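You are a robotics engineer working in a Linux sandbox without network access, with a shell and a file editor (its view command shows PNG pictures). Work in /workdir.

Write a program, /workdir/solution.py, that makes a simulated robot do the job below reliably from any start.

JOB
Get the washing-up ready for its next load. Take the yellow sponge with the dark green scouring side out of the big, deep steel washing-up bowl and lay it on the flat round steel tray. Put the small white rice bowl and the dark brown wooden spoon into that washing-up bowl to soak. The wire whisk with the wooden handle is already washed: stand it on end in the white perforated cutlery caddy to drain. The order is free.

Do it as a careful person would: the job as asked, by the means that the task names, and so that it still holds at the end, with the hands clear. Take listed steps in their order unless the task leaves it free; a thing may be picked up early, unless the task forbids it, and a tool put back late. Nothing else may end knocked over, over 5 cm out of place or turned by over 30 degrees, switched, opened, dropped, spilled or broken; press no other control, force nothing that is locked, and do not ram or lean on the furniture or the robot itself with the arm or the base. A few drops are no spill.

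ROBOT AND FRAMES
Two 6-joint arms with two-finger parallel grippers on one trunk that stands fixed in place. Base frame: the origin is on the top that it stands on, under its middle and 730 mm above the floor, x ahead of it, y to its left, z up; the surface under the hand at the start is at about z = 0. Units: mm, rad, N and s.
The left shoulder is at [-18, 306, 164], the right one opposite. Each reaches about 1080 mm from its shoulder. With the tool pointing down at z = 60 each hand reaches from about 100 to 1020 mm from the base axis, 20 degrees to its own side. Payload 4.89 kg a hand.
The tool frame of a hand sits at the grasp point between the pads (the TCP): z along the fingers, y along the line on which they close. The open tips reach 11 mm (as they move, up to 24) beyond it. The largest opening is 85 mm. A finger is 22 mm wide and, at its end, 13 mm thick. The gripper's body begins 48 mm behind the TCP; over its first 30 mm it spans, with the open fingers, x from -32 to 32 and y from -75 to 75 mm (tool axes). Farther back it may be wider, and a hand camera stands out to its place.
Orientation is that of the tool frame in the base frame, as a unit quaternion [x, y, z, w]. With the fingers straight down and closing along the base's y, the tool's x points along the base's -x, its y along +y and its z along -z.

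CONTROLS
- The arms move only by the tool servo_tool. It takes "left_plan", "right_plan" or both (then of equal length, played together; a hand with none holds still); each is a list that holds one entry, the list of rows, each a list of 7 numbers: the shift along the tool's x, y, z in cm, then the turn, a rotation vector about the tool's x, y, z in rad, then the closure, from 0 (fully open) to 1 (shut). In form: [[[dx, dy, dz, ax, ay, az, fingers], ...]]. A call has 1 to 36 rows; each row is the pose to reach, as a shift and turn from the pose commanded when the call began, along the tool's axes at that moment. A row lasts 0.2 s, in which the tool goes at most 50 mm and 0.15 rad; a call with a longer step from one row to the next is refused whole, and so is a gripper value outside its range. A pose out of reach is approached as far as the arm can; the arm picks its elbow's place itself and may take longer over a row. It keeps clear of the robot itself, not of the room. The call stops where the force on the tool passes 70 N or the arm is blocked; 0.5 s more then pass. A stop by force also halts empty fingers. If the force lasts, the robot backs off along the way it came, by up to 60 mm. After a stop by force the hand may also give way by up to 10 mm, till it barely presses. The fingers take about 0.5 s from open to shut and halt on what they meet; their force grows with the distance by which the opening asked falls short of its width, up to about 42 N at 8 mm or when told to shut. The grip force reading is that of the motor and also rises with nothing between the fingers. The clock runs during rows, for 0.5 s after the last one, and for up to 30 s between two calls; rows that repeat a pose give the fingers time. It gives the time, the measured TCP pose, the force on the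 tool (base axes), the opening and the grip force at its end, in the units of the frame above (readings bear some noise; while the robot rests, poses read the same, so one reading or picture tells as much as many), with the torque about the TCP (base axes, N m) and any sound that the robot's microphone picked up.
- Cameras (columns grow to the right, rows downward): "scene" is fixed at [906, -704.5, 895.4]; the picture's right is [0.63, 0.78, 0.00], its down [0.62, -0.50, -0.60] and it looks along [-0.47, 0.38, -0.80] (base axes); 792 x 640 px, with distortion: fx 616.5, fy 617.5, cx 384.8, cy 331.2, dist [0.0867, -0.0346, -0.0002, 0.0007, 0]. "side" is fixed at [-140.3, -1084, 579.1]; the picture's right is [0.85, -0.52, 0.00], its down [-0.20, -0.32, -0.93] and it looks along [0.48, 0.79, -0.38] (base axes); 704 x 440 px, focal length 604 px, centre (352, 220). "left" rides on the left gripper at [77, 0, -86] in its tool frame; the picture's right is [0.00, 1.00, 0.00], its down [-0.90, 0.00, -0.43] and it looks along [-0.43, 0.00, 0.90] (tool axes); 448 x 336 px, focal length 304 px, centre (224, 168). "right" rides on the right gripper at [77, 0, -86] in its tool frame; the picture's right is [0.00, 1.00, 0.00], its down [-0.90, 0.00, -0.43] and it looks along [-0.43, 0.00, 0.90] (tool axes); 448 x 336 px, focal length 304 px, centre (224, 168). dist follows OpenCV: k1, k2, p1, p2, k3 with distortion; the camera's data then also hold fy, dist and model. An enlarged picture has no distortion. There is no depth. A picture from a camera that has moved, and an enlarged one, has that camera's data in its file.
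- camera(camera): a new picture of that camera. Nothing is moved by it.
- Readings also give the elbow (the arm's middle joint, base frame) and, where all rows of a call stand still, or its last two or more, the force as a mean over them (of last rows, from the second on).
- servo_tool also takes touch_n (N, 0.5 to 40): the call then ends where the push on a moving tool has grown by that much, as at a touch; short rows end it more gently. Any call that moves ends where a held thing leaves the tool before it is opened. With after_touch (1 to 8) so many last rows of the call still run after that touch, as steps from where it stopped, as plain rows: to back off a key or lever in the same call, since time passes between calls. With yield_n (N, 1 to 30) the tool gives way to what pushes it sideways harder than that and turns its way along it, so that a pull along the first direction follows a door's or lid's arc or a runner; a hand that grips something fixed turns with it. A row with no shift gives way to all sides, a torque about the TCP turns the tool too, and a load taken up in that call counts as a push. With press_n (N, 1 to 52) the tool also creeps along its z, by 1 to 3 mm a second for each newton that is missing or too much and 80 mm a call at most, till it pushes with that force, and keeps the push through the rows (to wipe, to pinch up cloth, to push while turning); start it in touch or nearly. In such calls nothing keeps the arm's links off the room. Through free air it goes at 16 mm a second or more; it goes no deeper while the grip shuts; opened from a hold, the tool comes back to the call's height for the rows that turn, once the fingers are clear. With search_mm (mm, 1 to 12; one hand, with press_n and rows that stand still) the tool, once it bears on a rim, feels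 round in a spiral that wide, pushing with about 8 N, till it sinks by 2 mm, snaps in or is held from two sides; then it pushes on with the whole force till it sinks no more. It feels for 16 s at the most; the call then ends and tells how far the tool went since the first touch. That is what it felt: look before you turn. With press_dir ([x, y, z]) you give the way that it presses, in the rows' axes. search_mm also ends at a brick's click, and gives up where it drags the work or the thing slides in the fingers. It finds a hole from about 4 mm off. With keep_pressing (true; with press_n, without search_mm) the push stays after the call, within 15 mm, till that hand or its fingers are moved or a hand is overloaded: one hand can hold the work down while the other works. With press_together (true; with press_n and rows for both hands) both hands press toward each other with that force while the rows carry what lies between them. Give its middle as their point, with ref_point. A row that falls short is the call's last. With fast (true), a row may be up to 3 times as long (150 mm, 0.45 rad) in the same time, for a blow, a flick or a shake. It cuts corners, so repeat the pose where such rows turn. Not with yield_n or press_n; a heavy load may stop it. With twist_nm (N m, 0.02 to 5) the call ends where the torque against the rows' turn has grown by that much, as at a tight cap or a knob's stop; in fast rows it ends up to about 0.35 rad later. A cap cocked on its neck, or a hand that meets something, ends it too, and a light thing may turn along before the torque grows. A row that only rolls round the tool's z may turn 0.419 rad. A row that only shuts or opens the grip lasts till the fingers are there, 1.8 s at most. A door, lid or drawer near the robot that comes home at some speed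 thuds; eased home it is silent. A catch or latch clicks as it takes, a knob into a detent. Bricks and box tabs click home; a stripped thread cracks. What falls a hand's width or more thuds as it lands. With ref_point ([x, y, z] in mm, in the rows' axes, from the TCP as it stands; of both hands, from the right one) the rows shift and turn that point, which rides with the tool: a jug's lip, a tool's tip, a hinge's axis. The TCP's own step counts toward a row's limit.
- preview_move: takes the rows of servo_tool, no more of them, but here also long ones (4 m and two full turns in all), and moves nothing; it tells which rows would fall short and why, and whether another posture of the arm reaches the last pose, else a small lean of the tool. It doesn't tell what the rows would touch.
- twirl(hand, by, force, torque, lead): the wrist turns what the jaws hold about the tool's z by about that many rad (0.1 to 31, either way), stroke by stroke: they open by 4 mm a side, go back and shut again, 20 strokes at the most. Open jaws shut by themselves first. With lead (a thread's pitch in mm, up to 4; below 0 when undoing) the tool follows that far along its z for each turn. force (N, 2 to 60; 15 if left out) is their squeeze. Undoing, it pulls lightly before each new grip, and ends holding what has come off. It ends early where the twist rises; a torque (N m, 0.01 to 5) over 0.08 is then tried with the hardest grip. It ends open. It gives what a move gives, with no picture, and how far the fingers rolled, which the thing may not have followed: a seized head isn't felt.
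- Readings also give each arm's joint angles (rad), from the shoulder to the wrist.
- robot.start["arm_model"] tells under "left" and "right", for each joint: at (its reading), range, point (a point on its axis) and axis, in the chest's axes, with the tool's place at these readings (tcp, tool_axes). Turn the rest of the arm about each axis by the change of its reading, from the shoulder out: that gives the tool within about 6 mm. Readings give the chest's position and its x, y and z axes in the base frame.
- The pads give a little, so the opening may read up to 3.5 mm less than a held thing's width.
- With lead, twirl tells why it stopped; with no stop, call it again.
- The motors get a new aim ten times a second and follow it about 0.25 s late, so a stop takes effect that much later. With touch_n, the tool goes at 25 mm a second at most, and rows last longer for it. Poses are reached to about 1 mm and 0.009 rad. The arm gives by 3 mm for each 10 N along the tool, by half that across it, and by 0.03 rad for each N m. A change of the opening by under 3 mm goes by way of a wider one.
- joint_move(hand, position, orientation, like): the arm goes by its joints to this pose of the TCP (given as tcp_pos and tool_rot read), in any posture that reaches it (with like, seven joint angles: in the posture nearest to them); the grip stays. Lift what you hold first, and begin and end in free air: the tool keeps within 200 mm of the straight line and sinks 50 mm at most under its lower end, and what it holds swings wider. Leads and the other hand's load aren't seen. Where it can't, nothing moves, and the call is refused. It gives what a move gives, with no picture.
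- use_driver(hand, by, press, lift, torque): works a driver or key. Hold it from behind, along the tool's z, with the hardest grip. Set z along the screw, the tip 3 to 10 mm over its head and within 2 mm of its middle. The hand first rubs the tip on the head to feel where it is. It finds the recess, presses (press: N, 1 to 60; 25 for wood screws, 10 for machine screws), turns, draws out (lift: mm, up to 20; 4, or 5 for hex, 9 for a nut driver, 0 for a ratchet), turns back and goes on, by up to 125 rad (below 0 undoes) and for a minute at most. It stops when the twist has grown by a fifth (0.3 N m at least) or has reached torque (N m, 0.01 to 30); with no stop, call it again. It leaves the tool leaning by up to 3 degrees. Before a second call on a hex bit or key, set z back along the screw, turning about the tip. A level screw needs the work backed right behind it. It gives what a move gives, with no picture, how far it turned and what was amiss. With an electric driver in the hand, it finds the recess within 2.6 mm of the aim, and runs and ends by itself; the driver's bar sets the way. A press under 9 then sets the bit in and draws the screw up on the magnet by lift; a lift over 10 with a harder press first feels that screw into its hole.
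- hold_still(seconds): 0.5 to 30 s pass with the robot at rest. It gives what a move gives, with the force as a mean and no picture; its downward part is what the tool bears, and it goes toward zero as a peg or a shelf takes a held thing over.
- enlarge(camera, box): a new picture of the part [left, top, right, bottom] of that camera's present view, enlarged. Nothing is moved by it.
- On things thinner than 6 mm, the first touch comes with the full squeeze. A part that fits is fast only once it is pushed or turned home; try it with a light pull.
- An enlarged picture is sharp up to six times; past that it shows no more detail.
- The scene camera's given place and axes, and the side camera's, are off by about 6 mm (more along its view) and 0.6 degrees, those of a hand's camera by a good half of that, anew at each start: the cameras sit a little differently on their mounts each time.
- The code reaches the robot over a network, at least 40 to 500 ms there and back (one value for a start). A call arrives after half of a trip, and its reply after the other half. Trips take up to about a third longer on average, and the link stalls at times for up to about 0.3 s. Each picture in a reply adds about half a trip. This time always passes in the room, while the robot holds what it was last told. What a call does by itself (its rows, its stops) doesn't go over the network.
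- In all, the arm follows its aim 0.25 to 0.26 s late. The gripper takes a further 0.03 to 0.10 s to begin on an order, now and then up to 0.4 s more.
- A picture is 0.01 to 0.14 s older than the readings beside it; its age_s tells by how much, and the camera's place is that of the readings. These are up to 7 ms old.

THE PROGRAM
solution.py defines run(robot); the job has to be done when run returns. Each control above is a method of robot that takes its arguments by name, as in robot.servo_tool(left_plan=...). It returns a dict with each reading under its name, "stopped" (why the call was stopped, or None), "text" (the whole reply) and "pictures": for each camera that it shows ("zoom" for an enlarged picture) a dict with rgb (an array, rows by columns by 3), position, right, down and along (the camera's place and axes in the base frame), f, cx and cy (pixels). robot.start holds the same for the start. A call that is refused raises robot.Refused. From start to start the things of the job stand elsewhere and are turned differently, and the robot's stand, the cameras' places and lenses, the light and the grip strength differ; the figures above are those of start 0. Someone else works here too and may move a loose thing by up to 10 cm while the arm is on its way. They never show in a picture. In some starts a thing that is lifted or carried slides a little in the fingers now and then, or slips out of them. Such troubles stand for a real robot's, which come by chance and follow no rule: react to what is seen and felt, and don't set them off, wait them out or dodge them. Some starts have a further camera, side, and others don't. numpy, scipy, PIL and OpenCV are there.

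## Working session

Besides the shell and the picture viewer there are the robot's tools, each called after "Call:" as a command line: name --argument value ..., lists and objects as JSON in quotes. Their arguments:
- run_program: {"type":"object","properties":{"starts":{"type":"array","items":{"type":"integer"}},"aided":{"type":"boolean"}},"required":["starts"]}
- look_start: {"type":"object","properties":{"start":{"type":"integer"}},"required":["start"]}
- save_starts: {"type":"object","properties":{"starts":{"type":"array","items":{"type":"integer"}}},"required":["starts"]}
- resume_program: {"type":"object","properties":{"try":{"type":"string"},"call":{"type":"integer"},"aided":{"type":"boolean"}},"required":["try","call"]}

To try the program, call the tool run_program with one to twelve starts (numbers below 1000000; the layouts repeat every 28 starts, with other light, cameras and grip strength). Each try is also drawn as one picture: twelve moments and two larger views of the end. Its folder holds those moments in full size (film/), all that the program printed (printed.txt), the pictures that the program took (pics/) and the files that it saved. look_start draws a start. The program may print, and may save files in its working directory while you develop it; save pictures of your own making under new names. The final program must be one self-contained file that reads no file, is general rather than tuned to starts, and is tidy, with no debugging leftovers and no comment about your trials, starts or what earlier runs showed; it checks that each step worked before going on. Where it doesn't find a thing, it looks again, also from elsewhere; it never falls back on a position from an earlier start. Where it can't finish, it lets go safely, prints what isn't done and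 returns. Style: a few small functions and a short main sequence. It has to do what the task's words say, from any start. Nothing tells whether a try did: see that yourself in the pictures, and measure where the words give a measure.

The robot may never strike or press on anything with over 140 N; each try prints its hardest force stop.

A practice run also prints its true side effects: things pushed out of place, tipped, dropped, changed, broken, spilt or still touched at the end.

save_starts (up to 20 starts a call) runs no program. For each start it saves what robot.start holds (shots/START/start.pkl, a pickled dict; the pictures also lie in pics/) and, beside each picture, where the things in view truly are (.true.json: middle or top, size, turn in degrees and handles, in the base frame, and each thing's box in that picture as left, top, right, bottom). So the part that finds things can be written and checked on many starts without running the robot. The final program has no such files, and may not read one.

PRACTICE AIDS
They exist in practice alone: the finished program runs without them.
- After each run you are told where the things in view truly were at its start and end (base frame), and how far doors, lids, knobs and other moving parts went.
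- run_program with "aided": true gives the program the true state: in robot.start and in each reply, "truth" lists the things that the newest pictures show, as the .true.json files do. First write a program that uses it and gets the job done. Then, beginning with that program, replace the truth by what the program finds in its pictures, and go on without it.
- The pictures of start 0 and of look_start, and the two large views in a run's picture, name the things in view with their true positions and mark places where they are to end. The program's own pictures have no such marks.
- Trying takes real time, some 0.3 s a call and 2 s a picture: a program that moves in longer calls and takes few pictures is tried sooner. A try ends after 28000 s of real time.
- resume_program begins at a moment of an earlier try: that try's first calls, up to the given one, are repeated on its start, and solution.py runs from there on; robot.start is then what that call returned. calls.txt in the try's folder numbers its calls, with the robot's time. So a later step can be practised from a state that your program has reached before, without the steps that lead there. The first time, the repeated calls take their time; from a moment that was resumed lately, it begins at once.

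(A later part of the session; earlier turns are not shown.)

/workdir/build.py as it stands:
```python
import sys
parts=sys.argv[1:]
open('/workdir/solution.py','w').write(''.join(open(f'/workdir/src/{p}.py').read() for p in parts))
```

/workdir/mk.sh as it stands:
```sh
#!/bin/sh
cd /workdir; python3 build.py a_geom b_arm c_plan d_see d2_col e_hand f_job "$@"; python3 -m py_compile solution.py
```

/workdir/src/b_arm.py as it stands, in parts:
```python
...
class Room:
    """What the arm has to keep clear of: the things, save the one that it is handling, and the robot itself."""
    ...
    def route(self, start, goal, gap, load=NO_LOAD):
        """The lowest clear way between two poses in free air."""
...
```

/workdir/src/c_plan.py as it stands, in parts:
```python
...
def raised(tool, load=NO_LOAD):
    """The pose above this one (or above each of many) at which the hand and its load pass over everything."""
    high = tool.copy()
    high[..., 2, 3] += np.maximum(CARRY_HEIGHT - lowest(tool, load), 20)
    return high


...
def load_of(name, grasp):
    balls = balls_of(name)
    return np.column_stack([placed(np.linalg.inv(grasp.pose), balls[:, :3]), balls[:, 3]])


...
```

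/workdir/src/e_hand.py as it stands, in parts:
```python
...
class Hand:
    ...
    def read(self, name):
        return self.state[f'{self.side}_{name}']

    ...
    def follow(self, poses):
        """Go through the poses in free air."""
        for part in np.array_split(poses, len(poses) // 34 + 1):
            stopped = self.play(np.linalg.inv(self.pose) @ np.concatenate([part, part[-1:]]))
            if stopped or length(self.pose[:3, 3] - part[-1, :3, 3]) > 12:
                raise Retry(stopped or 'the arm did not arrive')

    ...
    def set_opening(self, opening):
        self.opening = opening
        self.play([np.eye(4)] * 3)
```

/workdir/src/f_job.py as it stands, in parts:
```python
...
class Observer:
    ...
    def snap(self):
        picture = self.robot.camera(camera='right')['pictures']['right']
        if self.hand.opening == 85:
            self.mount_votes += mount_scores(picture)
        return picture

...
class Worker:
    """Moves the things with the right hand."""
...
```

```bash
cd /workdir && cat > src/shim_swing.py <<'EOF'

def _put(self,place):
    for k in range(8):
        for goal in (place,self.taken_at):
            self.hand.follow(Room(self.things,self.held).route(self.hand.pose,raised(goal,load_of(self.held,self.grasp)),self.grasp.gap,load_of(self.held,self.grasp)))
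            if self.hand.read('finger_gap')<12:
                self.observer.snap(); self.hand.set_opening(85); self.observer.snap(); raise SystemExit
    raise SystemExit
Worker.put=_put
_run=run
def run(robot):
    with suppress(SystemExit): _run(robot)
EOF
./mk.sh shim_log shim_watch shim_whisk shim_swing
```

```text
(no output)
```

Call:
run_program --starts '[13,15,0,1,100,101,102,103]' --aided true

```text
start 13: the program ran to its end; ended at 92 s after 34 calls; force stops 0; side effects: none; picture: runs/024_start13/film.png
truly, at the start (base frame, mm): scouring sponge middle [645.0, -421.0, 41.0]; round steel tray top [585.0, -100.0, 3.0], turned -90.0 degrees; rice bowl middle [159.0, -172.0, 31.0], turned 96.0 degrees; steel washing bowl top [595.0, -427.0, 3.0], turned -90.0 degrees; wooden eating spoon middle [140.0, -290.0, 4.0], turned -179.0 degrees; wire egg whisk middle [353.0, -60.0, 9.0], turned 47.0 degrees; cutlery caddy top [287.0, -493.0, 2.0], turned 87.0 degrees; steel washing bowl middle [595.0, -407.0, 69.0], turned -90.0 degrees; plastic cup middle [400.0, -650.0, 56.0], turned -90.0 degrees; cutlery caddy middle [287.0, -488.0, 54.0], turned 86.0 degrees; round steel tray middle [585.0, -100.0, 20.0], turned -90.0 degrees; measuring jug middle [500.0, 220.0, 73.0], turned 60.0 degrees; lid middle [595.0, 355.0, 282.0], turned 90.0 degrees
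truly, at the end (base frame, mm): scouring sponge middle [645.0, -421.0, 41.0]; round steel tray top [585.0, -100.0, 3.0], turned -90.0 degrees; rice bowl middle [159.0, -172.0, 31.0], turned 96.0 degrees; steel washing bowl top [595.0, -427.0, 3.0], turned -90.0 degrees; wooden eating spoon middle [140.0, -290.0, 4.0], turned -179.0 degrees; wire egg whisk middle [354.0, -523.0, 9.0], turned 93.0 degrees; cutlery caddy top [287.0, -493.0, 2.0], turned 87.0 degrees; cutlery caddy middle [287.0, -488.0, 54.0], turned 86.0 degrees; spray bottle trigger middle [198.0, 542.0, 225.0], turned to -0.0 degrees (shut 0.0, open 20.0); plastic cup middle [400.0, -650.0, 56.0], turned -90.0 degrees; lid middle [595.0, 355.0, 282.0], turned 90.0 degrees; spray bottle middle [230.0, 560.0, 135.0], turned 30.0 degrees; steel washing bowl middle [595.0, -407.0, 69.0], turned -90.0 degrees
truly, parts that move: spray bottle trigger turns from 0 (shut) to 20 (open) degrees: -0 at the start, -0 to -0 on the way, -0 at the end

start 15: the program ran to its end; ended at 77 s after 32 calls; force stops 0; side effects: whisk is still touched; picture: runs/024_start15/film.png
truly, at the start (base frame, mm): scouring sponge middle [645.0, -471.0, 41.0]; round steel tray top [585.0, -150.0, 3.0], turned -90.0 degrees; rice bowl middle [159.0, -141.0, 31.0], turned -121.0 degrees; steel washing bowl top [595.0, -477.0, 3.0], turned -90.0 degrees; wooden eating spoon middle [313.0, -163.0, 4.0], turned 77.0 degrees; wire egg whisk middle [388.0, -196.0, 9.0], turned -90.0 degrees; cutlery caddy top [318.0, -353.0, 2.0], turned -91.0 degrees; plastic cup middle [400.0, -700.0, 56.0], turned -90.0 degrees; lid middle [595.0, 305.0, 282.0], turned 90.0 degrees; chopping board middle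 [516.0, -943.0, 160.0], turned 0.0 degrees; measuring jug middle [500.0, 170.0, 73.0], turned 60.0 degrees; chopping board middle [525.0, -943.0, 160.0], turned 0.0 degrees; steel washing bowl middle [595.0, -457.0, 69.0], turned -90.0 degrees; round steel tray middle [585.0, -150.0, 20.0], turned -90.0 degrees
truly, at the end (base frame, mm): scouring sponge middle [645.0, -471.0, 41.0]; round steel tray top [585.0, -150.0, 3.0], turned -90.0 degrees; rice bowl middle [159.0, -141.0, 31.0], turned -121.0 degrees; steel washing bowl top [595.0, -477.0, 3.0], turned -90.0 degrees; wooden eating spoon middle [313.0, -163.0, 4.0], turned 77.0 degrees; wire egg whisk middle [348.0, -191.0, 207.0], turned -94.0 degrees; cutlery caddy middle [318.0, -358.0, 54.0], turned -92.0 degrees; round steel tray middle [585.0, -150.0, 20.0], turned -90.0 degrees; spray bottle trigger middle [198.0, 492.0, 225.0], turned to -0.0 degrees (shut 0.0, open 20.0); steel washing bowl middle [595.0, -457.0, 69.0], turned -90.0 degrees; spray bottle middle [230.0, 510.0, 135.0], turned 30.0 degrees; lid middle [595.0, 305.0, 282.0], turned 90.0 degrees
truly, parts that move: spray bottle trigger turns from 0 (shut) to 20 (open) degrees: -0 at the start, -0 to -0 on the way, -0 at the end

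start 0: the program ran to its end; ended at 192 s after 68 calls; force stops 0; side effects: none; picture: runs/024_start0/film.png
truly, at the start (base frame, mm): scouring sponge middle [645.0, -521.0, 41.0]; round steel tray top [585.0, -200.0, 3.0], turned -90.0 degrees; rice bowl middle [65.0, -146.0, 31.0], turned -167.0 degrees; steel washing bowl top [595.0, -527.0, 3.0], turned -90.0 degrees; wooden eating spoon middle [255.0, -431.0, 4.0], turned 45.0 degrees; wire egg whisk middle [388.0, -246.0, 9.0], turned -90.0 degrees; cutlery caddy top [302.0, -214.0, 2.0], turned 67.0 degrees; lid middle [595.0, 255.0, 282.0], turned 90.0 degrees; measuring jug middle [500.0, 120.0, 73.0], turned 60.0 degrees; plastic cup middle [400.0, -750.0, 56.0], turned -90.0 degrees; steel washing bowl middle [595.0, -507.0, 69.0], turned -90.0 degrees; olive oil bottle middle [595.0, 255.0, 144.0], turned 90.0 degrees
truly, at the end (base frame, mm): scouring sponge middle [645.0, -521.0, 41.0]; round steel tray top [585.0, -200.0, 3.0], turned -90.0 degrees; rice bowl middle [65.0, -146.0, 31.0], turned -167.0 degrees; steel washing bowl top [595.0, -527.0, 3.0], turned -90.0 degrees; wooden eating spoon middle [255.0, -431.0, 4.0], turned 45.0 degrees; wire egg whisk middle [334.0, -205.0, 83.0], turned 53.0 degrees; cutlery caddy top [304.0, -214.0, 2.0], turned 70.0 degrees; cutlery caddy middle [306.0, -210.0, 54.0], turned 69.0 degrees; spray bottle trigger middle [198.0, 442.0, 225.0], turned to -0.0 degrees (shut 0.0, open 20.0); spray bottle middle [230.0, 460.0, 135.0], turned 30.0 degrees; round steel tray middle [585.0, -200.0, 20.0], turned -90.0 degrees; lid middle [595.0, 255.0, 282.0], turned 90.0 degrees
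truly, parts that move: spray bottle trigger turns from 0 (shut) to 20 (open) degrees: -0 at the start, -0 to -0 on the way, -0 at the end
whisk: the whisk has moved
whisk: stopped in row 8 (right hand): the held thing left the tool; the commanded pose is now the measured one

start 1: the program ran to its end; ended at 128 s after 49 calls; force stops 0; side effects: whisk was dropped, not set down; picture: runs/024_start1/film.png
truly, at the start (base frame, mm): scouring sponge middle [645.0, -421.0, 41.0]; round steel tray top [585.0, -100.0, 3.0], turned -90.0 degrees; rice bowl middle [130.0, -232.0, 31.0], turned -177.0 degrees; steel washing bowl top [595.0, -427.0, 3.0], turned -90.0 degrees; wooden eating spoon middle [253.0, -43.0, 4.0], turned -132.0 degrees; wire egg whisk middle [380.0, -129.0, 9.0], turned 90.0 degrees; cutlery caddy top [326.0, -461.0, 2.0], turned 69.0 degrees; plastic cup middle [400.0, -650.0, 56.0], turned -90.0 degrees; chopping board middle [515.0, -893.0, 160.0], turned 0.0 degrees; cutlery caddy middle [328.0, -456.0, 54.0], turned 68.0 degrees; chopping board middle [525.0, -893.0, 160.0], turned 0.0 degrees; round steel tray middle [585.0, -100.0, 20.0], turned -90.0 degrees; steel washing bowl middle [595.0, -407.0, 69.0], turned -90.0 degrees; lid middle [595.0, 355.0, 282.0], turned 90.0 degrees
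truly, at the end (base frame, mm): scouring sponge middle [645.0, -421.0, 41.0]; round steel tray top [585.0, -100.0, 3.0], turned -90.0 degrees; rice bowl middle [130.0, -232.0, 31.0], turned -177.0 degrees; steel washing bowl top [595.0, -427.0, 3.0], turned -90.0 degrees; wooden eating spoon middle [253.0, -43.0, 4.0], turned -132.0 degrees; wire egg whisk middle [380.0, 35.0, 9.0], turned 67.0 degrees; cutlery caddy top [326.0, -461.0, 2.0], turned 69.0 degrees; measuring jug middle [500.0, 220.0, 73.0], turned 60.0 degrees; spray bottle trigger middle [198.0, 542.0, 225.0], turned to -0.0 degrees (shut 0.0, open 20.0); tea towel middle [248.0, 220.0, 3.0]; round steel tray middle [585.0, -100.0, 20.0], turned -90.0 degrees; lid middle [595.0, 355.0, 282.0], turned 90.0 degrees; spray bottle middle [230.0, 560.0, 135.0], turned 30.0 degrees; olive oil bottle middle [595.0, 355.0, 144.0], turned 90.0 degrees
truly, parts that move: spray bottle trigger turns from 0 (shut) to 20 (open) degrees: -0 at the start, -0 to -0 on the way, -0 at the end
whisk: something stopped the hand on its way down

start 100: the program ran to its end; ended at 153 s after 56 calls; force stops 0; side effects: whisk is still touched; picture: runs/024_start100/film.png
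truly, at the start (base frame, mm): scouring sponge middle [645.0, -421.0, 41.0]; round steel tray top [585.0, -100.0, 3.0], turned -90.0 degrees; rice bowl middle [198.0, -47.0, 31.0], turned -40.0 degrees; steel washing bowl top [595.0, -427.0, 3.0], turned -90.0 degrees; wooden eating spoon middle [335.0, -107.0, 4.0], turned -98.0 degrees; wire egg whisk middle [388.0, -146.0, 9.0], turned -90.0 degrees; cutlery caddy top [234.0, -278.0, 2.0], turned 22.0 degrees; cutlery caddy middle [239.0, -276.0, 54.0], turned 21.0 degrees; measuring jug middle [500.0, 220.0, 73.0], turned 60.0 degrees; lid middle [595.0, 355.0, 282.0], turned 90.0 degrees; round steel tray middle [585.0, -100.0, 20.0], turned -90.0 degrees
truly, at the end (base frame, mm): scouring sponge middle [645.0, -421.0, 41.0]; round steel tray top [585.0, -100.0, 3.0], turned -90.0 degrees; rice bowl middle [198.0, -47.0, 31.0], turned -40.0 degrees; steel washing bowl top [595.0, -427.0, 3.0], turned -90.0 degrees; wooden eating spoon middle [335.0, -107.0, 4.0], turned -98.0 degrees; wire egg whisk middle [392.0, -144.0, 178.0], turned -88.0 degrees; cutlery caddy top [237.0, -279.0, 2.0], turned 24.0 degrees; cutlery caddy middle [242.0, -277.0, 54.0], turned 23.0 degrees; spray bottle trigger middle [198.0, 542.0, 225.0], turned to -0.0 degrees (shut 0.0, open 20.0); round steel tray middle [585.0, -100.0, 20.0], turned -90.0 degrees; steel washing bowl middle [595.0, -407.0, 69.0], turned -90.0 degrees; lid middle [595.0, 355.0, 282.0], turned 90.0 degrees; spray bottle middle [230.0, 560.0, 135.0], turned 30.0 degrees
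truly, parts that move: spray bottle trigger turns from 0 (shut) to 20 (open) degrees: -0 at the start, -0 to -0 on the way, -0 at the end

start 101: the program ran to its end; ended at 155 s after 56 calls; force stops 0; side effects: whisk is still touched; picture: runs/024_start101/film.png
truly, at the start (base frame, mm): scouring sponge middle [645.0, -421.0, 41.0]; round steel tray top [585.0, -100.0, 3.0], turned -90.0 degrees; rice bowl middle [172.0, -101.0, 31.0], turned -77.0 degrees; steel washing bowl top [595.0, -427.0, 3.0], turned -90.0 degrees; wooden eating spoon middle [112.0, -254.0, 4.0], turned -5.0 degrees; wire egg whisk middle [352.0, -35.0, 9.0], turned 132.0 degrees; cutlery caddy top [248.0, -359.0, 2.0], turned -111.0 degrees; round steel tray middle [585.0, -100.0, 20.0], turned -90.0 degrees; cutlery caddy middle [246.0, -364.0, 54.0], turned -112.0 degrees; measuring jug middle [500.0, 220.0, 73.0], turned 60.0 degrees; lid middle [595.0, 355.0, 282.0], turned 90.0 degrees
truly, at the end (base frame, mm): scouring sponge middle [645.0, -421.0, 41.0]; round steel tray top [585.0, -100.0, 3.0], turned -90.0 degrees; rice bowl middle [172.0, -101.0, 31.0], turned -77.0 degrees; wooden eating spoon middle [112.0, -254.0, 4.0], turned -5.0 degrees; wire egg whisk middle [349.0, -35.0, 177.0], turned 134.0 degrees; cutlery caddy top [248.0, -359.0, 2.0], turned -111.0 degrees; spray bottle trigger middle [198.0, 542.0, 225.0], turned to -0.0 degrees (shut 0.0, open 20.0); tea towel middle [248.0, 220.0, 3.0]; measuring jug middle [500.0, 220.0, 73.0], turned 60.0 degrees; round steel tray middle [585.0, -100.0, 20.0], turned -90.0 degrees; lid middle [595.0, 355.0, 282.0], turned 90.0 degrees; spray bottle middle [230.0, 560.0, 135.0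], turned 30.0 degrees; cutlery caddy middle [246.0, -364.0, 54.0], turned -112.0 degrees
truly, parts that move: spray bottle trigger turns from 0 (shut) to 20 (open) degrees: -0 at the start, -0 to -0 on the way, -0 at the end

start 102: the program ran to its end; ended at 183 s after 56 calls; force stops 0; side effects: whisk is still touched; picture: runs/024_start102/film.png
truly, at the start (base frame, mm): scouring sponge middle [645.0, -421.0, 41.0]; round steel tray top [585.0, -100.0, 3.0], turned -90.0 degrees; rice bowl middle [-11.0, -163.0, 31.0], turned 24.0 degrees; steel washing bowl top [595.0, -427.0, 3.0], turned -90.0 degrees; wooden eating spoon middle [239.0, -235.0, 4.0], turned -1.0 degrees; wire egg whisk middle [370.0, -49.0, 9.0], turned 71.0 degrees; cutlery caddy top [308.0, -342.0, 2.0], turned 151.0 degrees; plastic cup middle [400.0, -650.0, 56.0], turned -90.0 degrees; chopping board middle [515.0, -893.0, 160.0], turned 0.0 degrees; chopping board middle [525.0, -893.0, 160.0], turned 0.0 degrees; round steel tray middle [585.0, -100.0, 20.0], turned -90.0 degrees; steel washing bowl middle [595.0, -407.0, 69.0], turned -90.0 degrees; measuring jug middle [500.0, 220.0, 73.0], turned 60.0 degrees; cutlery caddy middle [304.0, -340.0, 54.0], turned 150.0 degrees; board stand middle [538.0, -888.0, 39.0], turned -90.0 degrees
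truly, at the end (base frame, mm): scouring sponge middle [645.0, -421.0, 41.0]; round steel tray top [585.0, -100.0, 3.0], turned -90.0 degrees; rice bowl middle [-11.0, -163.0, 31.0], turned 24.0 degrees; steel washing bowl top [595.0, -427.0, 3.0], turned -90.0 degrees; wooden eating spoon middle [239.0, -235.0, 4.0], turned -1.0 degrees; wire egg whisk middle [369.0, -49.0, 179.0], turned 73.0 degrees; cutlery caddy top [308.0, -342.0, 2.0], turned 151.0 degrees; measuring jug middle [500.0, 220.0, 73.0], turned 60.0 degrees; round steel tray middle [585.0, -100.0, 20.0], turned -90.0 degrees; tea towel middle [248.0, 220.0, 3.0]; cutlery caddy middle [304.0, -340.0, 54.0], turned 150.0 degrees

start 103: the program ran to its end; ended at 114 s after 47 calls; force stops 0; side effects: none; picture: runs/024_start103/film.png
truly, at the start (base frame, mm): scouring sponge middle [645.0, -421.0, 41.0]; round steel tray top [585.0, -100.0, 3.0], turned -90.0 degrees; rice bowl middle [11.0, -211.0, 31.0], turned -62.0 degrees; steel washing bowl top [595.0, -427.0, 3.0], turned -90.0 degrees; wooden eating spoon middle [297.0, -94.0, 4.0], turned 92.0 degrees; wire egg whisk middle [356.0, -135.0, 9.0], turned -83.0 degrees; cutlery caddy top [282.0, -409.0, 2.0], turned 163.0 degrees; lid middle [595.0, 355.0, 282.0], turned 90.0 degrees; cutlery caddy middle [277.0, -408.0, 54.0], turned 162.0 degrees; measuring jug middle [500.0, 220.0, 73.0], turned 60.0 degrees
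truly, at the end (base frame, mm): scouring sponge middle [645.0, -421.0, 41.0]; round steel tray top [585.0, -100.0, 3.0], turned -90.0 degrees; rice bowl middle [11.0, -211.0, 31.0], turned -62.0 degrees; steel washing bowl top [595.0, -427.0, 3.0], turned -90.0 degrees; wooden eating spoon middle [305.0, -87.0, 4.0], turned 89.0 degrees; wire egg whisk middle [283.0, -404.0, 92.0], turned -88.0 degrees; cutlery caddy top [283.0, -418.0, 2.0], turned 172.0 degrees; cutlery caddy middle [278.0, -417.0, 54.0], turned 171.0 degrees; lid middle [595.0, 355.0, 282.0], turned 90.0 degrees; spray bottle middle [230.0, 560.0, 135.0], turned 30.0 degrees; plastic cup middle [400.0, -650.0, 56.0], turned -90.0 degrees; steel washing bowl middle [595.0, -407.0, 69.0], turned -90.0 degrees
whisk: stopped in row 15 (right hand): the held thing left the tool; the commanded pose is now the measured one
```

```bash
cd /workdir; wc -l src/*; cat mk.sh; ls runs | tail -20
```

```text
  134 src/a_geom.py
  161 src/b_arm.py
  154 src/c_plan.py
  159 src/d2_col.py
  119 src/d_see.py
   52 src/e_hand.py
   17 src/exp.py
   37 src/exp_prev.py
  247 src/f_job.py
   38 src/shim_log.py
   50 src/shim_phys.py
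   12 src/shim_swing.py
   53 src/shim_truth.py
   22 src/shim_watch.py
    3 src/shim_whisk.py
 1258 total
#!/bin/sh
cd /workdir; python3 build.py a_geom b_arm c_plan d_see d2_col e_hand f_job "$@"; python3 -m py_compile solution.py
022_start8
022_start9
023_start12
023_start15
023_start2
023_start21
023_start23
023_start24
023_start25
023_start26
023_start27
023_start7
024_start0
024_start1
024_start100
024_start101
024_start102
024_start103
024_start13
024_start15
```

```bash
cd /workdir; cat src/a_geom.py src/b_arm.py
```

```text
"""Get the washing-up ready: sponge onto the tray, spoon and rice bowl into the basin, whisk into the caddy.

The right hand does the work. It finds each thing in its pictures, chooses a grasp and a resting place that keep
the arm clear of everything else, and looks again afterwards. Units are mm, rad and N; poses are 4 x 4 matrices.
"""
from collections import Counter, namedtuple
from contextlib import suppress
from functools import cache, cached_property
from itertools import product

import cv2
import numpy as np
from scipy.fft import fft2, ifft2
from scipy.optimize import approx_fprime, least_squares
from scipy.spatial.transform import Rotation

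X, Y, Z = np.eye(3)
DESTINATION = {'sponge': 'tray', 'spoon': 'basin', 'bowl': 'basin', 'whisk': 'caddy'}
BYSTANDERS = ('jug', 'cup')


class Retry(Exception):
    """A step did not go as planned; the things have to be looked at again."""


# ---------------------------------------------------------------- geometry

def frame(origin, x=X, z=Z):
    """The pose at origin with this z axis and its x axis as near to x as can be."""
    z = unit(z)
    y = unit(np.cross(z, x))
    pose = np.eye(4)
    pose[:3] = np.column_stack([np.cross(y, z), y, z, origin])
    return pose


def shift(x=0.0, y=0.0, z=0.0):
    pose = np.eye(4)
    pose[:3, 3] = x, y, z
    return pose


def turn(axis, degrees):
    pose = np.eye(4)
    pose[:3, :3] = cv2.Rodrigues(axis * np.radians(degrees))[0]
    return pose


def length(v):
    return np.sqrt(dot(v, v))


def unit(v):
    return v / (length(v)[..., None] + 1e-12)


def dot(a, b):
    return np.einsum('...i,...i', a, b)


def placed(pose, points):
    """Points given in a pose's axes (or in those of many poses), in the base frame."""
    return points @ np.swapaxes(pose[..., :3, :3], -1, -2) + pose[..., None, :3, 3]


def segment_distance(points, a, b):
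    along = np.clip(dot(points - a, b - a) / dot(b - a, b - a), 0, 1)
    return length(points - a - along[..., None] * (b - a))


def circle(radius, count, z=0.0):
    angle = np.linspace(0, 2 * np.pi, count, endpoint=False)
    return np.column_stack([radius * np.cos(angle), radius * np.sin(angle), np.full(count, z)])


# ---------------------------------------------------------------- the shapes of the things

# Each shape is a profile of (radius, z) swept round the z axis, or round a core of half these sizes in x and y.
# Vessels stand on their z = 0 and leave out their floors. The basin's step makes room for a fitting on its wall,
# the caddy's ledge for its hook, the jug's for its handle. The spoon and the whisk run along z from the end of the
# handle, with x up; the standing whisk may lean any way. The sponge runs along x and is green toward -y.
PROFILES = {
    'basin': [(110, 20), (110, 72), (141, 72), (152, 139), (167, 139), (167, 130), (156, 128), (131, 3)],
    'tray': [(122, 12), (142, 41), (149, 41), (135, 12)],
    'caddy': [(3, 3), (4, 107), (18, 107), (10, 103), (7, 3)],
    'bowl': [(30, 0), (33, 9), (50, 24), (62, 44), (68, 61), (63, 61), (46, 27)],
    'jug': [(45, 0), (62, 40), (100, 50), (100, 146), (0, 146)],
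    'cup': [(38, 0), (48, 114), (0, 114)],
    'spoon': [(5, 0), (4, 150), (13, 168), (13, 186), (4, 200)],
    'whisk': [(7, 0), (9, 45), (7, 85), (3, 86), (3, 104), (10, 140), (9, 178)],
    'standing whisk': [(45, 107), (95, 165), (50, 182), (0, 184)],
    'sponge': [(-4, -36), (12, -36), (12, 36), (-4, 36)],
}
CORES = {'caddy': (30, 30), 'sponge': (46, 4)}
BORDER = 250


@cache
def distance_table(name):
    drawing = np.ones((3 * BORDER, 3 * BORDER), np.uint8)
    cv2.polylines(drawing, [np.array(PROFILES[name], np.int32) + BORDER], False, 0)
    return cv2.distanceTransform(drawing, cv2.DIST_L2, cv2.DIST_MASK_PRECISE)


def radius_round(points, core):
    out = np.abs(points) - core
    return length(np.maximum(out, 0)) + np.minimum(np.maximum(out[..., 0], out[..., 1]), 0)


def distance_to(name, pose, points):
    """How far points are from the surface of a thing."""
    local = (points - pose[:3, 3]) @ pose[:3, :3]
    radius = radius_round(local[..., :2], CORES.get(name, 0))
    row, column = (np.clip(value + BORDER + 0.5, 0, 3 * BORDER - 1).astype(int) for value in (local[..., 2], radius))
    return distance_table(name)[row, column]


def stands(whisk):
    return abs(whisk[2, 2]) > 0.7


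def lies_flat(sponge):
    return abs(sponge[2, 1]) > 0.7


@cache
def balls_of(name):
    """Balls (x, y, z, radius) that cover a thing that can be carried."""
    radius, z = np.transpose(PROFILES[name])
    if name == 'bowl':
        return np.array([(*point, 4) for r, h in zip(radius[1:5], z[1:5]) for point in circle(r - 3, 20, h - 3)])
    if name == 'sponge':
        return np.array([(x, 0, h, 15) for x, h in product(range(-44, 45, 22), (-22, 0, 22))])
    return np.array([(0, 0, h, np.interp(h, z, radius)) for h in np.linspace(5, z[-1] - 7, 22)])


# ---------------------------------------------------------------- the right arm and the room it needs

SHOULDER = np.array([60.0, -420.0, 164.0])
UPPER_ARM, FOREARM, SIDEWAYS, WRIST, HAND = 425.0, 392.0, 134.0, 100.0, 242.0
JOINT_LOW = np.array([-2.0, -0.85, 0.35, -1.05, 0.45, -2.95])
JOINT_HIGH = np.array([2.4, 1.85, 2.78, 4.6, 2.7, 2.95])
MAST = [(0 * Z, 35 * Z, 56), (95 * (Z - X), 95 * Z + 55 * X, 40), (100 * Z, 1000 * Z - 210 * X, 24)]
COMPASS = circle(1, 16)
NO_LOAD = np.zeros((0, 4))


def headings(angle):
    zero = np.zeros_like(angle)
    return np.stack([np.cos(angle), np.sin(angle), zero], -1), np.stack([-np.sin(angle), np.cos(angle), zero], -1)


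def joints_of(poses):
    """The six joint angles for tool poses, elbow up; NaN where a pose is out of reach."""
    x, z = poses[..., :3, 0], poses[..., :3, 2]
    wrist = poses[..., :3, 3] - HAND * z - SHOULDER
    with np.errstate(invalid='ignore'):
        pan = np.arctan2(wrist[..., 1], wrist[..., 0]) - np.arcsin(SIDEWAYS / length(wrist[..., :2]))
        ahead, side = headings(pan)
        link = unit(np.cross(z, side))
        out, up = dot(wrist - WRIST * link, ahead), (wrist - WRIST * link)[..., 2]
        bend = np.arccos((out ** 2 + up ** 2 - UPPER_ARM ** 2 - FOREARM ** 2) / (2 * UPPER_ARM * FOREARM))
        lift = np.arctan2(out, up) - np.arctan2(FOREARM * np.sin(bend), UPPER_ARM + FOREARM * np.cos(bend))
        pitch = lift + bend - np.arctan2(-link[..., 2], dot(link, ahead))
        roll = np.arctan2(dot(x, np.cross(link, z)), -dot(x, link))
        return np.stack([pan, lift, bend, pitch, np.arccos(dot(z, side)), roll], -1)


def skeleton(joints):
    """For rows of joint angles: the shoulder's axis, the elbow, the forearm's end, the wrist link and the tool."""
    lift, bend, pitch, swing, roll = joints.T[1:, :, None]
    ahead, side = headings(joints[:, 0])
    elbow = SHOULDER + UPPER_ARM * (np.sin(lift) * ahead + np.cos(lift) * Z)
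    end = elbow + FOREARM * (np.sin(lift + bend) * ahead + np.cos(lift + bend) * Z)
    link = np.cos(lift + bend - pitch) * ahead - np.sin(lift + bend - pitch) * Z
    z = np.cos(swing) * side + np.sin(swing) * np.cross(side, link)
    x = np.sin(roll) * np.cross(link, z) - np.cos(roll) * link
    tool = np.tile(np.eye(4), (len(joints), 1, 1))
    tool[:, :3] = np.stack([x, np.cross(z, x), z, end + SIDEWAYS * side + WRIST * link + HAND * z], -1)
    return side, elbow, end, link, tool


def own_links(side, elbow):
    """The arm's base, shoulder and upper arm as (end, end, radius)."""
    return [(SHOULDER * (1, 1, 0), SHOULDER, 75), (SHOULDER, SHOULDER + 145 * side, 65),
            (SHOULDER + 138 * side, elbow + 138 * side, 55)]


def tip_reach(gap):
    """How far the fingertips stand beyond the TCP at this opening."""
    return np.sqrt(57 ** 2 - (gap / 2 - 5) ** 2) - 33


@cache
def hand_balls(gap):
    """Balls (x, y, z, radius) in the tool's axes that cover the hand; the first twelve are the pads."""
    tip = tip_reach(gap)
    pads = [(x, s * (gap / 2 + 6.5), tip - back, 6.5) for s, x, back in product((-1, 1), (-5, 5), (6, 18, 30))]
    knuckles = [(0, s * (gap / 2 + 17), tip - 52, 15) for s in (-1, 1)]
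    links = [(x, s * (69 - k), -43 - 9 * k, 8) for s, x, k in product((-1, 1), (-6, 6), range(6))]
    body = [(0, 0, -72, 27), (0, -18, -82, 28), (0, 18, -82, 28), (0, 0, -95, 37), (0, -48, -88, 14), (0, 48, -88, 14),
            (-42, 0, -100, 24), (81, 0, -101, 23), (55, 0, -118, 15)]
    wrist = [(0, 0, -back, 42 if back < 200 else 47) for back in range(122, 273, 25)]
    return np.array(pads + knuckles + links + body + wrist)


def straight(a, b, step=40.0):
    """Poses from a (left out) to b along a line, in steps that a row may take."""
    twist = Rotation.from_matrix(a[:3, :3].T @ b[:3, :3]).as_rotvec()
    count = int(max(length(b[:3, 3] - a[:3, 3]) / step, length(twist) / 0.12)) + 1
    share = np.linspace(0, 1, count + 1)[1:, None]
    poses = np.tile(np.eye(4), (count, 1, 1))
    poses[:, :3, :3] = a[:3, :3] @ Rotation.from_rotvec(share * twist).as_matrix()
    poses[:, :3, 3] = a[:3, 3] + share * (b[:3, 3] - a[:3, 3])
    return poses


def swung(a, b):
    """Poses from a (left out) to b with the joints turning evenly, in steps that a row may take."""
    ends = joints_of(np.array([a, b]))
    if np.isnan(ends).any():
        return straight(a, b)
    poses = skeleton(np.linspace(*ends, 301))[-1]
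    turns = Rotation.from_matrix(np.swapaxes(poses[:-1, :3, :3], 1, 2) @ poses[1:, :3, :3]).magnitude()
    rows = np.cumsum(np.maximum(length(np.diff(poses[:, :3, 3], axis=0)) / 36, turns / 0.11))
    return poses[1:][np.minimum(np.searchsorted(rows, np.linspace(0, rows[-1], int(rows[-1]) + 2)[1:]), 299)]


def lowest(poses, load=NO_LOAD):
    """The height of the lowest point of the hand and its load."""
    balls = np.vstack([hand_balls(40), load])
    return (placed(poses, balls[:, :3])[..., 2] - balls[:, 3]).min(axis=-1)


class Room:
    """What the arm has to keep clear of: the things, save the one that it is handling, and the robot itself."""

    def __init__(self, things, handled=None):
        self.things = {'standing whisk' if name == 'whisk' and stands(pose) else name: pose
                       for name, pose in things.items() if name != handled}
        extents = [COMPASS @ SHOULDER + 100, COMPASS @ Z + 50]
        for name, pose in things.items():
            radius, z = np.transpose(PROFILES[name])
            if name not in BYSTANDERS:
                extents += list(placed(pose, np.outer(z, Z)) @ COMPASS.T + radius[:, None] + max(CORES.get(name, [0])))
        self.extent = np.max(extents, axis=0)
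        self.middle = 2 * (self.extent @ COMPASS)[:2] / len(COMPASS)

    def clutter_height(self, points):
        """How high other things may stand: the farther outside the area that the job's things take up, the higher."""
        outside = (points @ COMPASS.T - self.extent).max(axis=-1)
        return np.interp(outside, (40, 100, 180, 260), (0, 130, 150, 300))

    def meets(self, points, radius):
        """For each of these balls, whether it reaches into a thing."""
        return sum((distance_to(name, pose, points) < radius for name, pose in self.things.items()), points[..., 0] * 0) > 0

    def margins(self, poses, gap, load):
        """For each tool pose, the free distances of the arm and of its load (balls in the tool's axes) from each
        thing, from the table and from the robot; -99 where the pose is out of reach."""
        joints = joints_of(poses.reshape(-1, 4, 4))
        reached = np.all((joints > JOINT_LOW) & (joints < JOINT_HIGH), axis=1)
        side, elbow, end, link, tool = (part[:, None] for part in skeleton(joints[reached]))
        hand, steps = hand_balls(gap), np.linspace(0, 1, 5)[:, None]
        arm = np.concatenate([placed(tool[:, 0], hand[:, :3]), end + (175 * steps - 20) * side,
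                              end + SIDEWAYS * side + (80 * steps - 30) * link], axis=1)
        radii, fore = np.r_[hand[:, 3], np.full(10, 47)], len(hand) - 4
        margins = [(arm[..., 2] - radii - self.clutter_height(arm))[:, 12:],
                   segment_distance(arm[:, :fore], elbow, end) - radii[:fore] - 55,
                   segment_distance(elbow + steps * (end - elbow), *MAST[-1][:2]) - 100]
        for points, sizes, respect in ((arm, radii, 22), (placed(tool[:, 0], load[:, :3]), load[:, 3], 0)):
            margins += [distance_to(name, pose, points) - sizes for name, pose in self.things.items()]
            margins += [segment_distance(points, a, b) - sizes - radius - respect for a, b, radius in own_links(side, elbow)]
            margins += [segment_distance(points, a, b) - sizes - radius for a, b, radius in MAST]
        free = np.full((len(joints), len(margins)), -99.0)
        free[reached] = np.column_stack([margin.min(axis=1, initial=99) for margin in margins])
        return free.reshape(*poses.shape[:-2], -1)

    def cost(self, path, gap, load=NO_LOAD):
        """What it costs to pass things so closely along a path of poses (or of stacks of poses)."""
        free = self.margins(np.asarray(path), gap, load).min(axis=0)
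        return np.where(free < 2, np.inf, 0.2 * np.maximum(18 - free, 0) ** 2).sum(axis=-1)

    def route(self, start, goal, gap, load=NO_LOAD):
        """The lowest clear way between two poses in free air."""
        middle = frame((480, -330, 380), -X, -Z)
        rises = sorted(product((0, 50, 110, 200), repeat=2), key=sum)
        needed = np.minimum(self.margins(np.array([start, goal]), gap, load).min(axis=0) - 4, 12)
        floor = min(lowest(start, load), lowest(goal, load), 200) - 15
        for detour, (up, down) in product(([], [middle]), rises):
            stops = [shift(z=up) @ start, *detour, shift(z=down) @ goal]
            way = np.concatenate([straight(start, stops[0]), *map(swung, stops, stops[1:]), straight(stops[-1], goal)])
            if np.all(self.margins(way, gap, load) >= needed) and lowest(way, load).min() > floor:
                return way
        raise Retry('no clear way for the arm')
```

```bash
cd /workdir; cat src/c_plan.py
```

```text
# ---------------------------------------------------------------- how to take a thing and where to put it

FLOOR = 3.0
CARRY_HEIGHT = 170.0
WHISK_SAG = 8.0
HALF_THICKNESS = {'spoon': 3.0, 'whisk': 8.5}

# The tool's pose in the thing's axes, the opening to come with, the opening to close to, and what speaks against it.
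Grasp = namedtuple('Grasp', 'pose gap squeeze cost')
# What speaks against it, the grasp, and the tool's pose at which to let go.
Plan = namedtuple('Plan', 'cost grasp end')
NO_PLAN = Plan(np.inf, None, None)


def cheapest(plans):
    return min(plans, key=lambda plan: plan.cost)


def pinches(name, places, pitches, gap, squeeze=0, skew=0):
    """Grasps across a lying spoon or whisk, with the fingertips just above what it lies on."""
    for along, pitch, spin in product(places, pitches, (0, 180)):
        tool = (shift(z=along) @ turn(X, skew) @ turn(Y, pitch) @ frame(np.zeros(3), Z, -X) @ turn(Z, spin)
                @ shift(z=6 - tip_reach(gap)))
        tips = placed(tool, hand_balls(gap)[:12, :3])[:, 0].min() - 6.5
        yield Grasp(shift(x=1 - HALF_THICKNESS[name] - tips) @ tool, gap, squeeze, places[along] + pitches[pitch])


def grasps_of(name, pose):
    """The whisk is best taken by its wires, since it stands straighter on its handle."""
    if name == 'spoon':
        return [*pinches(name, {115: 0, 95: 2, 135: 2, 75: 12, 55: 36, 35: 60},
                         {0: 0, -12: 6, 12: 6, -24: 16, 24: 16, -36: 32, 36: 32}, 28)]
    if name == 'whisk':
        return [*pinches(name, {148: 0}, {-35: 0, -45: 4, -25: 5, -55: 14, -15: 14, 0: 30}, 34),
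                *pinches(name, {30: 150, 45: 155}, {35: 0, 45: 4, 25: 5, 15: 14, 0: 30}, 34)]
    if name == 'bowl':
        return [Grasp(turn(Z, angle) @ shift(61, 0, 47) @ turn(Y, lean) @ frame(np.zeros(3), Y, -Z) @ turn(Z, spin)
                      @ shift(z=-12), 36, 0, abs(lean - 10))
                for angle, lean, spin in product(range(0, 360, 15), (10, 2, 22), (0, 180))]
    top, gap, squeeze = frame((0, 0, 39), X, -Z), 60, 12
    if lies_flat(pose):
        top, gap, squeeze = frame(np.zeros(3), X, -Y * np.sign(pose[2, 1])) @ shift(z=-6), 85, 55
    return [Grasp(shift(x=along) @ top @ turn(Z, spin) @ turn(Y, pitch), gap, squeeze, abs(along) / 2 + abs(pitch))
            for along, pitch, spin in product((0, -12, 12, -24, 24), (0, -15, 15), (0, 180))]


def resting_places(name, things):
    """Places as (pose of the thing as it is let go, cost)."""
    vessel = shift(z=FLOOR) @ things[DESTINATION[name]]
    for yaw in range(0, 360, 15):
        there = vessel @ turn(Z, yaw)
        if name == 'spoon':
            for (aside, cost), side, pitch in product(((28, 0), (42, 12), (14, 30)), (-1, 1), (0, -12, 12, -24)):
                yield (there @ shift(0, side * aside, 3 + 95 * abs(np.sin(np.radians(pitch)))) @ turn(Y, -pitch)
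                       @ frame((-100, 0, 0), Z, X), cost + abs(pitch))
        elif name == 'bowl':
            for aside, spin in product((34, 24), range(0, 360, 20)):
                yield there @ shift(x=aside) @ turn(Z, spin), 34 - aside
        elif name == 'whisk':
            for end in (np.eye(4), shift(z=178) @ turn(X, 180)):
                yield there @ shift(x=WHISK_SAG) @ end, abs(yaw % 90 - 45) / 6
        elif lies_flat(things[name]):
            yield there @ shift(z=14) @ turn(X, 90 * np.sign(things[name][2, 1])), 0
        else:
            yield there @ shift(y=-35) @ turn(X, -50) @ shift(y=-16, z=36), 0


def withdrawn(name, tool):
    """Where the open hand goes before it rises. It turns upright to let a leaning sponge slide off the finger."""
    if name == 'sponge' and abs(tool[2, 1]) > 0.5:
        side = np.sign(tool[2, 1])
        return tool @ shift(0, -12 * side, -8) @ turn(X, 30 * side)
    return tool @ shift(z=-45) if name == 'whisk' else tool


def raised(tool, load=NO_LOAD):
    """The pose above this one (or above each of many) at which the hand and its load pass over everything."""
    high = tool.copy()
    high[..., 2, 3] += np.maximum(CARRY_HEIGHT - lowest(tool, load), 20)
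    return high


def way_up(tool, load=NO_LOAD):
    return np.linspace(tool, raised(tool, load), 10)


def load_of(name, grasp):
    balls = balls_of(name)
    return np.column_stack([placed(np.linalg.inv(grasp.pose), balls[:, :3]), balls[:, 3]])


def repeats(tools, tried):
    """The cost of doing again what has failed before."""
    return sum(30 * (length(((tools - tool) @ shift(z=-100))[..., :3, 3]) < 16) for tool in tried)


def snags(room, name, pose):
    """The cost of lifting a thing that lies partly under another's rim."""
    balls = balls_of(name)
    return 90 * room.meets(placed(pose, balls[:, :3]) + np.arange(15, 150, 4)[:, None, None] * Z, balls[:, 3] - 1).any()


def clear_grasps(room, pose, grasps, tried):
    """The grasps for which there is room, with all their costs, the cheapest first."""
    tools = pose @ np.array([grasp.pose for grasp in grasps])
    costs = [grasp.cost + room.cost(way_up(tool), grasp.gap) + repeats(tool, tried) for grasp, tool in zip(grasps, tools)]
    return [grasps[k]._replace(cost=costs[k]) for k in np.argsort(costs) if costs[k] < np.inf]


def best_place(name, things, grasp, tried):
    """The cheapest way to put the thing down from this grasp, as (cost with that of the grasp, tool pose)."""
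    poses, costs = map(np.array, zip(*resting_places(name, things)))
    room, tools, load, start = Room(things, name), poses @ grasp.pose, load_of(name, grasp), things[name] @ grasp.pose
    costs = costs + 3 * np.nan_to_num(np.abs(joints_of(tools) - joints_of(start))[:, 3:].sum(axis=1))
    costs += 0.04 * length((tools @ shift(z=-HAND))[:, :2, 3] - room.middle) + repeats(tools, tried)
    few = np.argsort(costs + room.cost([tools], grasp.gap, load))[:16]
    leaving = way_up(np.array([withdrawn(name, tool) for tool in tools[few]]))
    costs = costs[few] + room.cost(way_up(tools[few], load), grasp.gap, load) + room.cost(leaving, grasp.gap) / 2
    return grasp.cost + costs.min() + room.cost(way_up(start, load)[-1:], grasp.gap, load), tools[few[np.argmin(costs)]]


def plan_carry(name, things, tried):
    """The cheapest way to take the thing to where it belongs."""
    room, plans = Room(things, name), [NO_PLAN]
    for rank, grasp in enumerate(clear_grasps(room, things[name], grasps_of(name, things[name]), tried)[:30]):
        if rank >= 6 and cheapest(plans) is not NO_PLAN:
            break
        cost, place = best_place(name, things, grasp, tried)
        plans.append(Plan(cost + snags(room, name, things[name]), grasp, place))
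    return cheapest(plans)


def plan_drag(name, things, tried):
    """The cheapest way to slide a hemmed-in spoon or whisk to where it can be taken.
    The fingers may stand askew for it; they then close only so far that they do not twist it."""
    room, pose, grasps = Room(things, name), things[name], []
    places = {along: abs(along - 90) / 5 for along in range(15, 140 if name == 'spoon' else 80, 20)}
    for skew in (0, -20, 20, -40, 40):
        squeeze = {'spoon': 4, 'whisk': 13}[name] + abs(skew) // 2
        grasps += pinches(name, places, {pitch: (abs(pitch) + abs(skew)) / 2 for pitch in range(-48, 49, 16)},
                          squeeze + 22, squeeze, skew)
    grasps, plans = clear_grasps(room, pose, grasps, tried)[:20], [NO_PLAN]
    for move in np.vstack([circle(60, 12), circle(110, 12)]):
        goal, lengthwise = shift(*move) @ pose, abs(unit(move) @ pose[:3, 2])
        outside = room.clutter_height(placed(goal, balls_of(name)[:, :3]) + 0.5 * move).max()
        for then in clear_grasps(room, goal, grasps_of(name, goal), [])[:1]:
            rest = then.cost + snags(room, name, goal) + length(move) / 6 + 3 * outside
            for grasp in grasps:
                slide = np.linspace(pose, goal, 6)[1:] @ grasp.pose
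                cost = room.cost(slide, grasp.gap, load_of(name, grasp)) + room.cost(way_up(slide[-1]), grasp.gap)
                plans.append(Plan(cost + grasp.cost + rest + grasp.squeeze * lengthwise, grasp, slide[-1]))
    return cheapest(plans)
```

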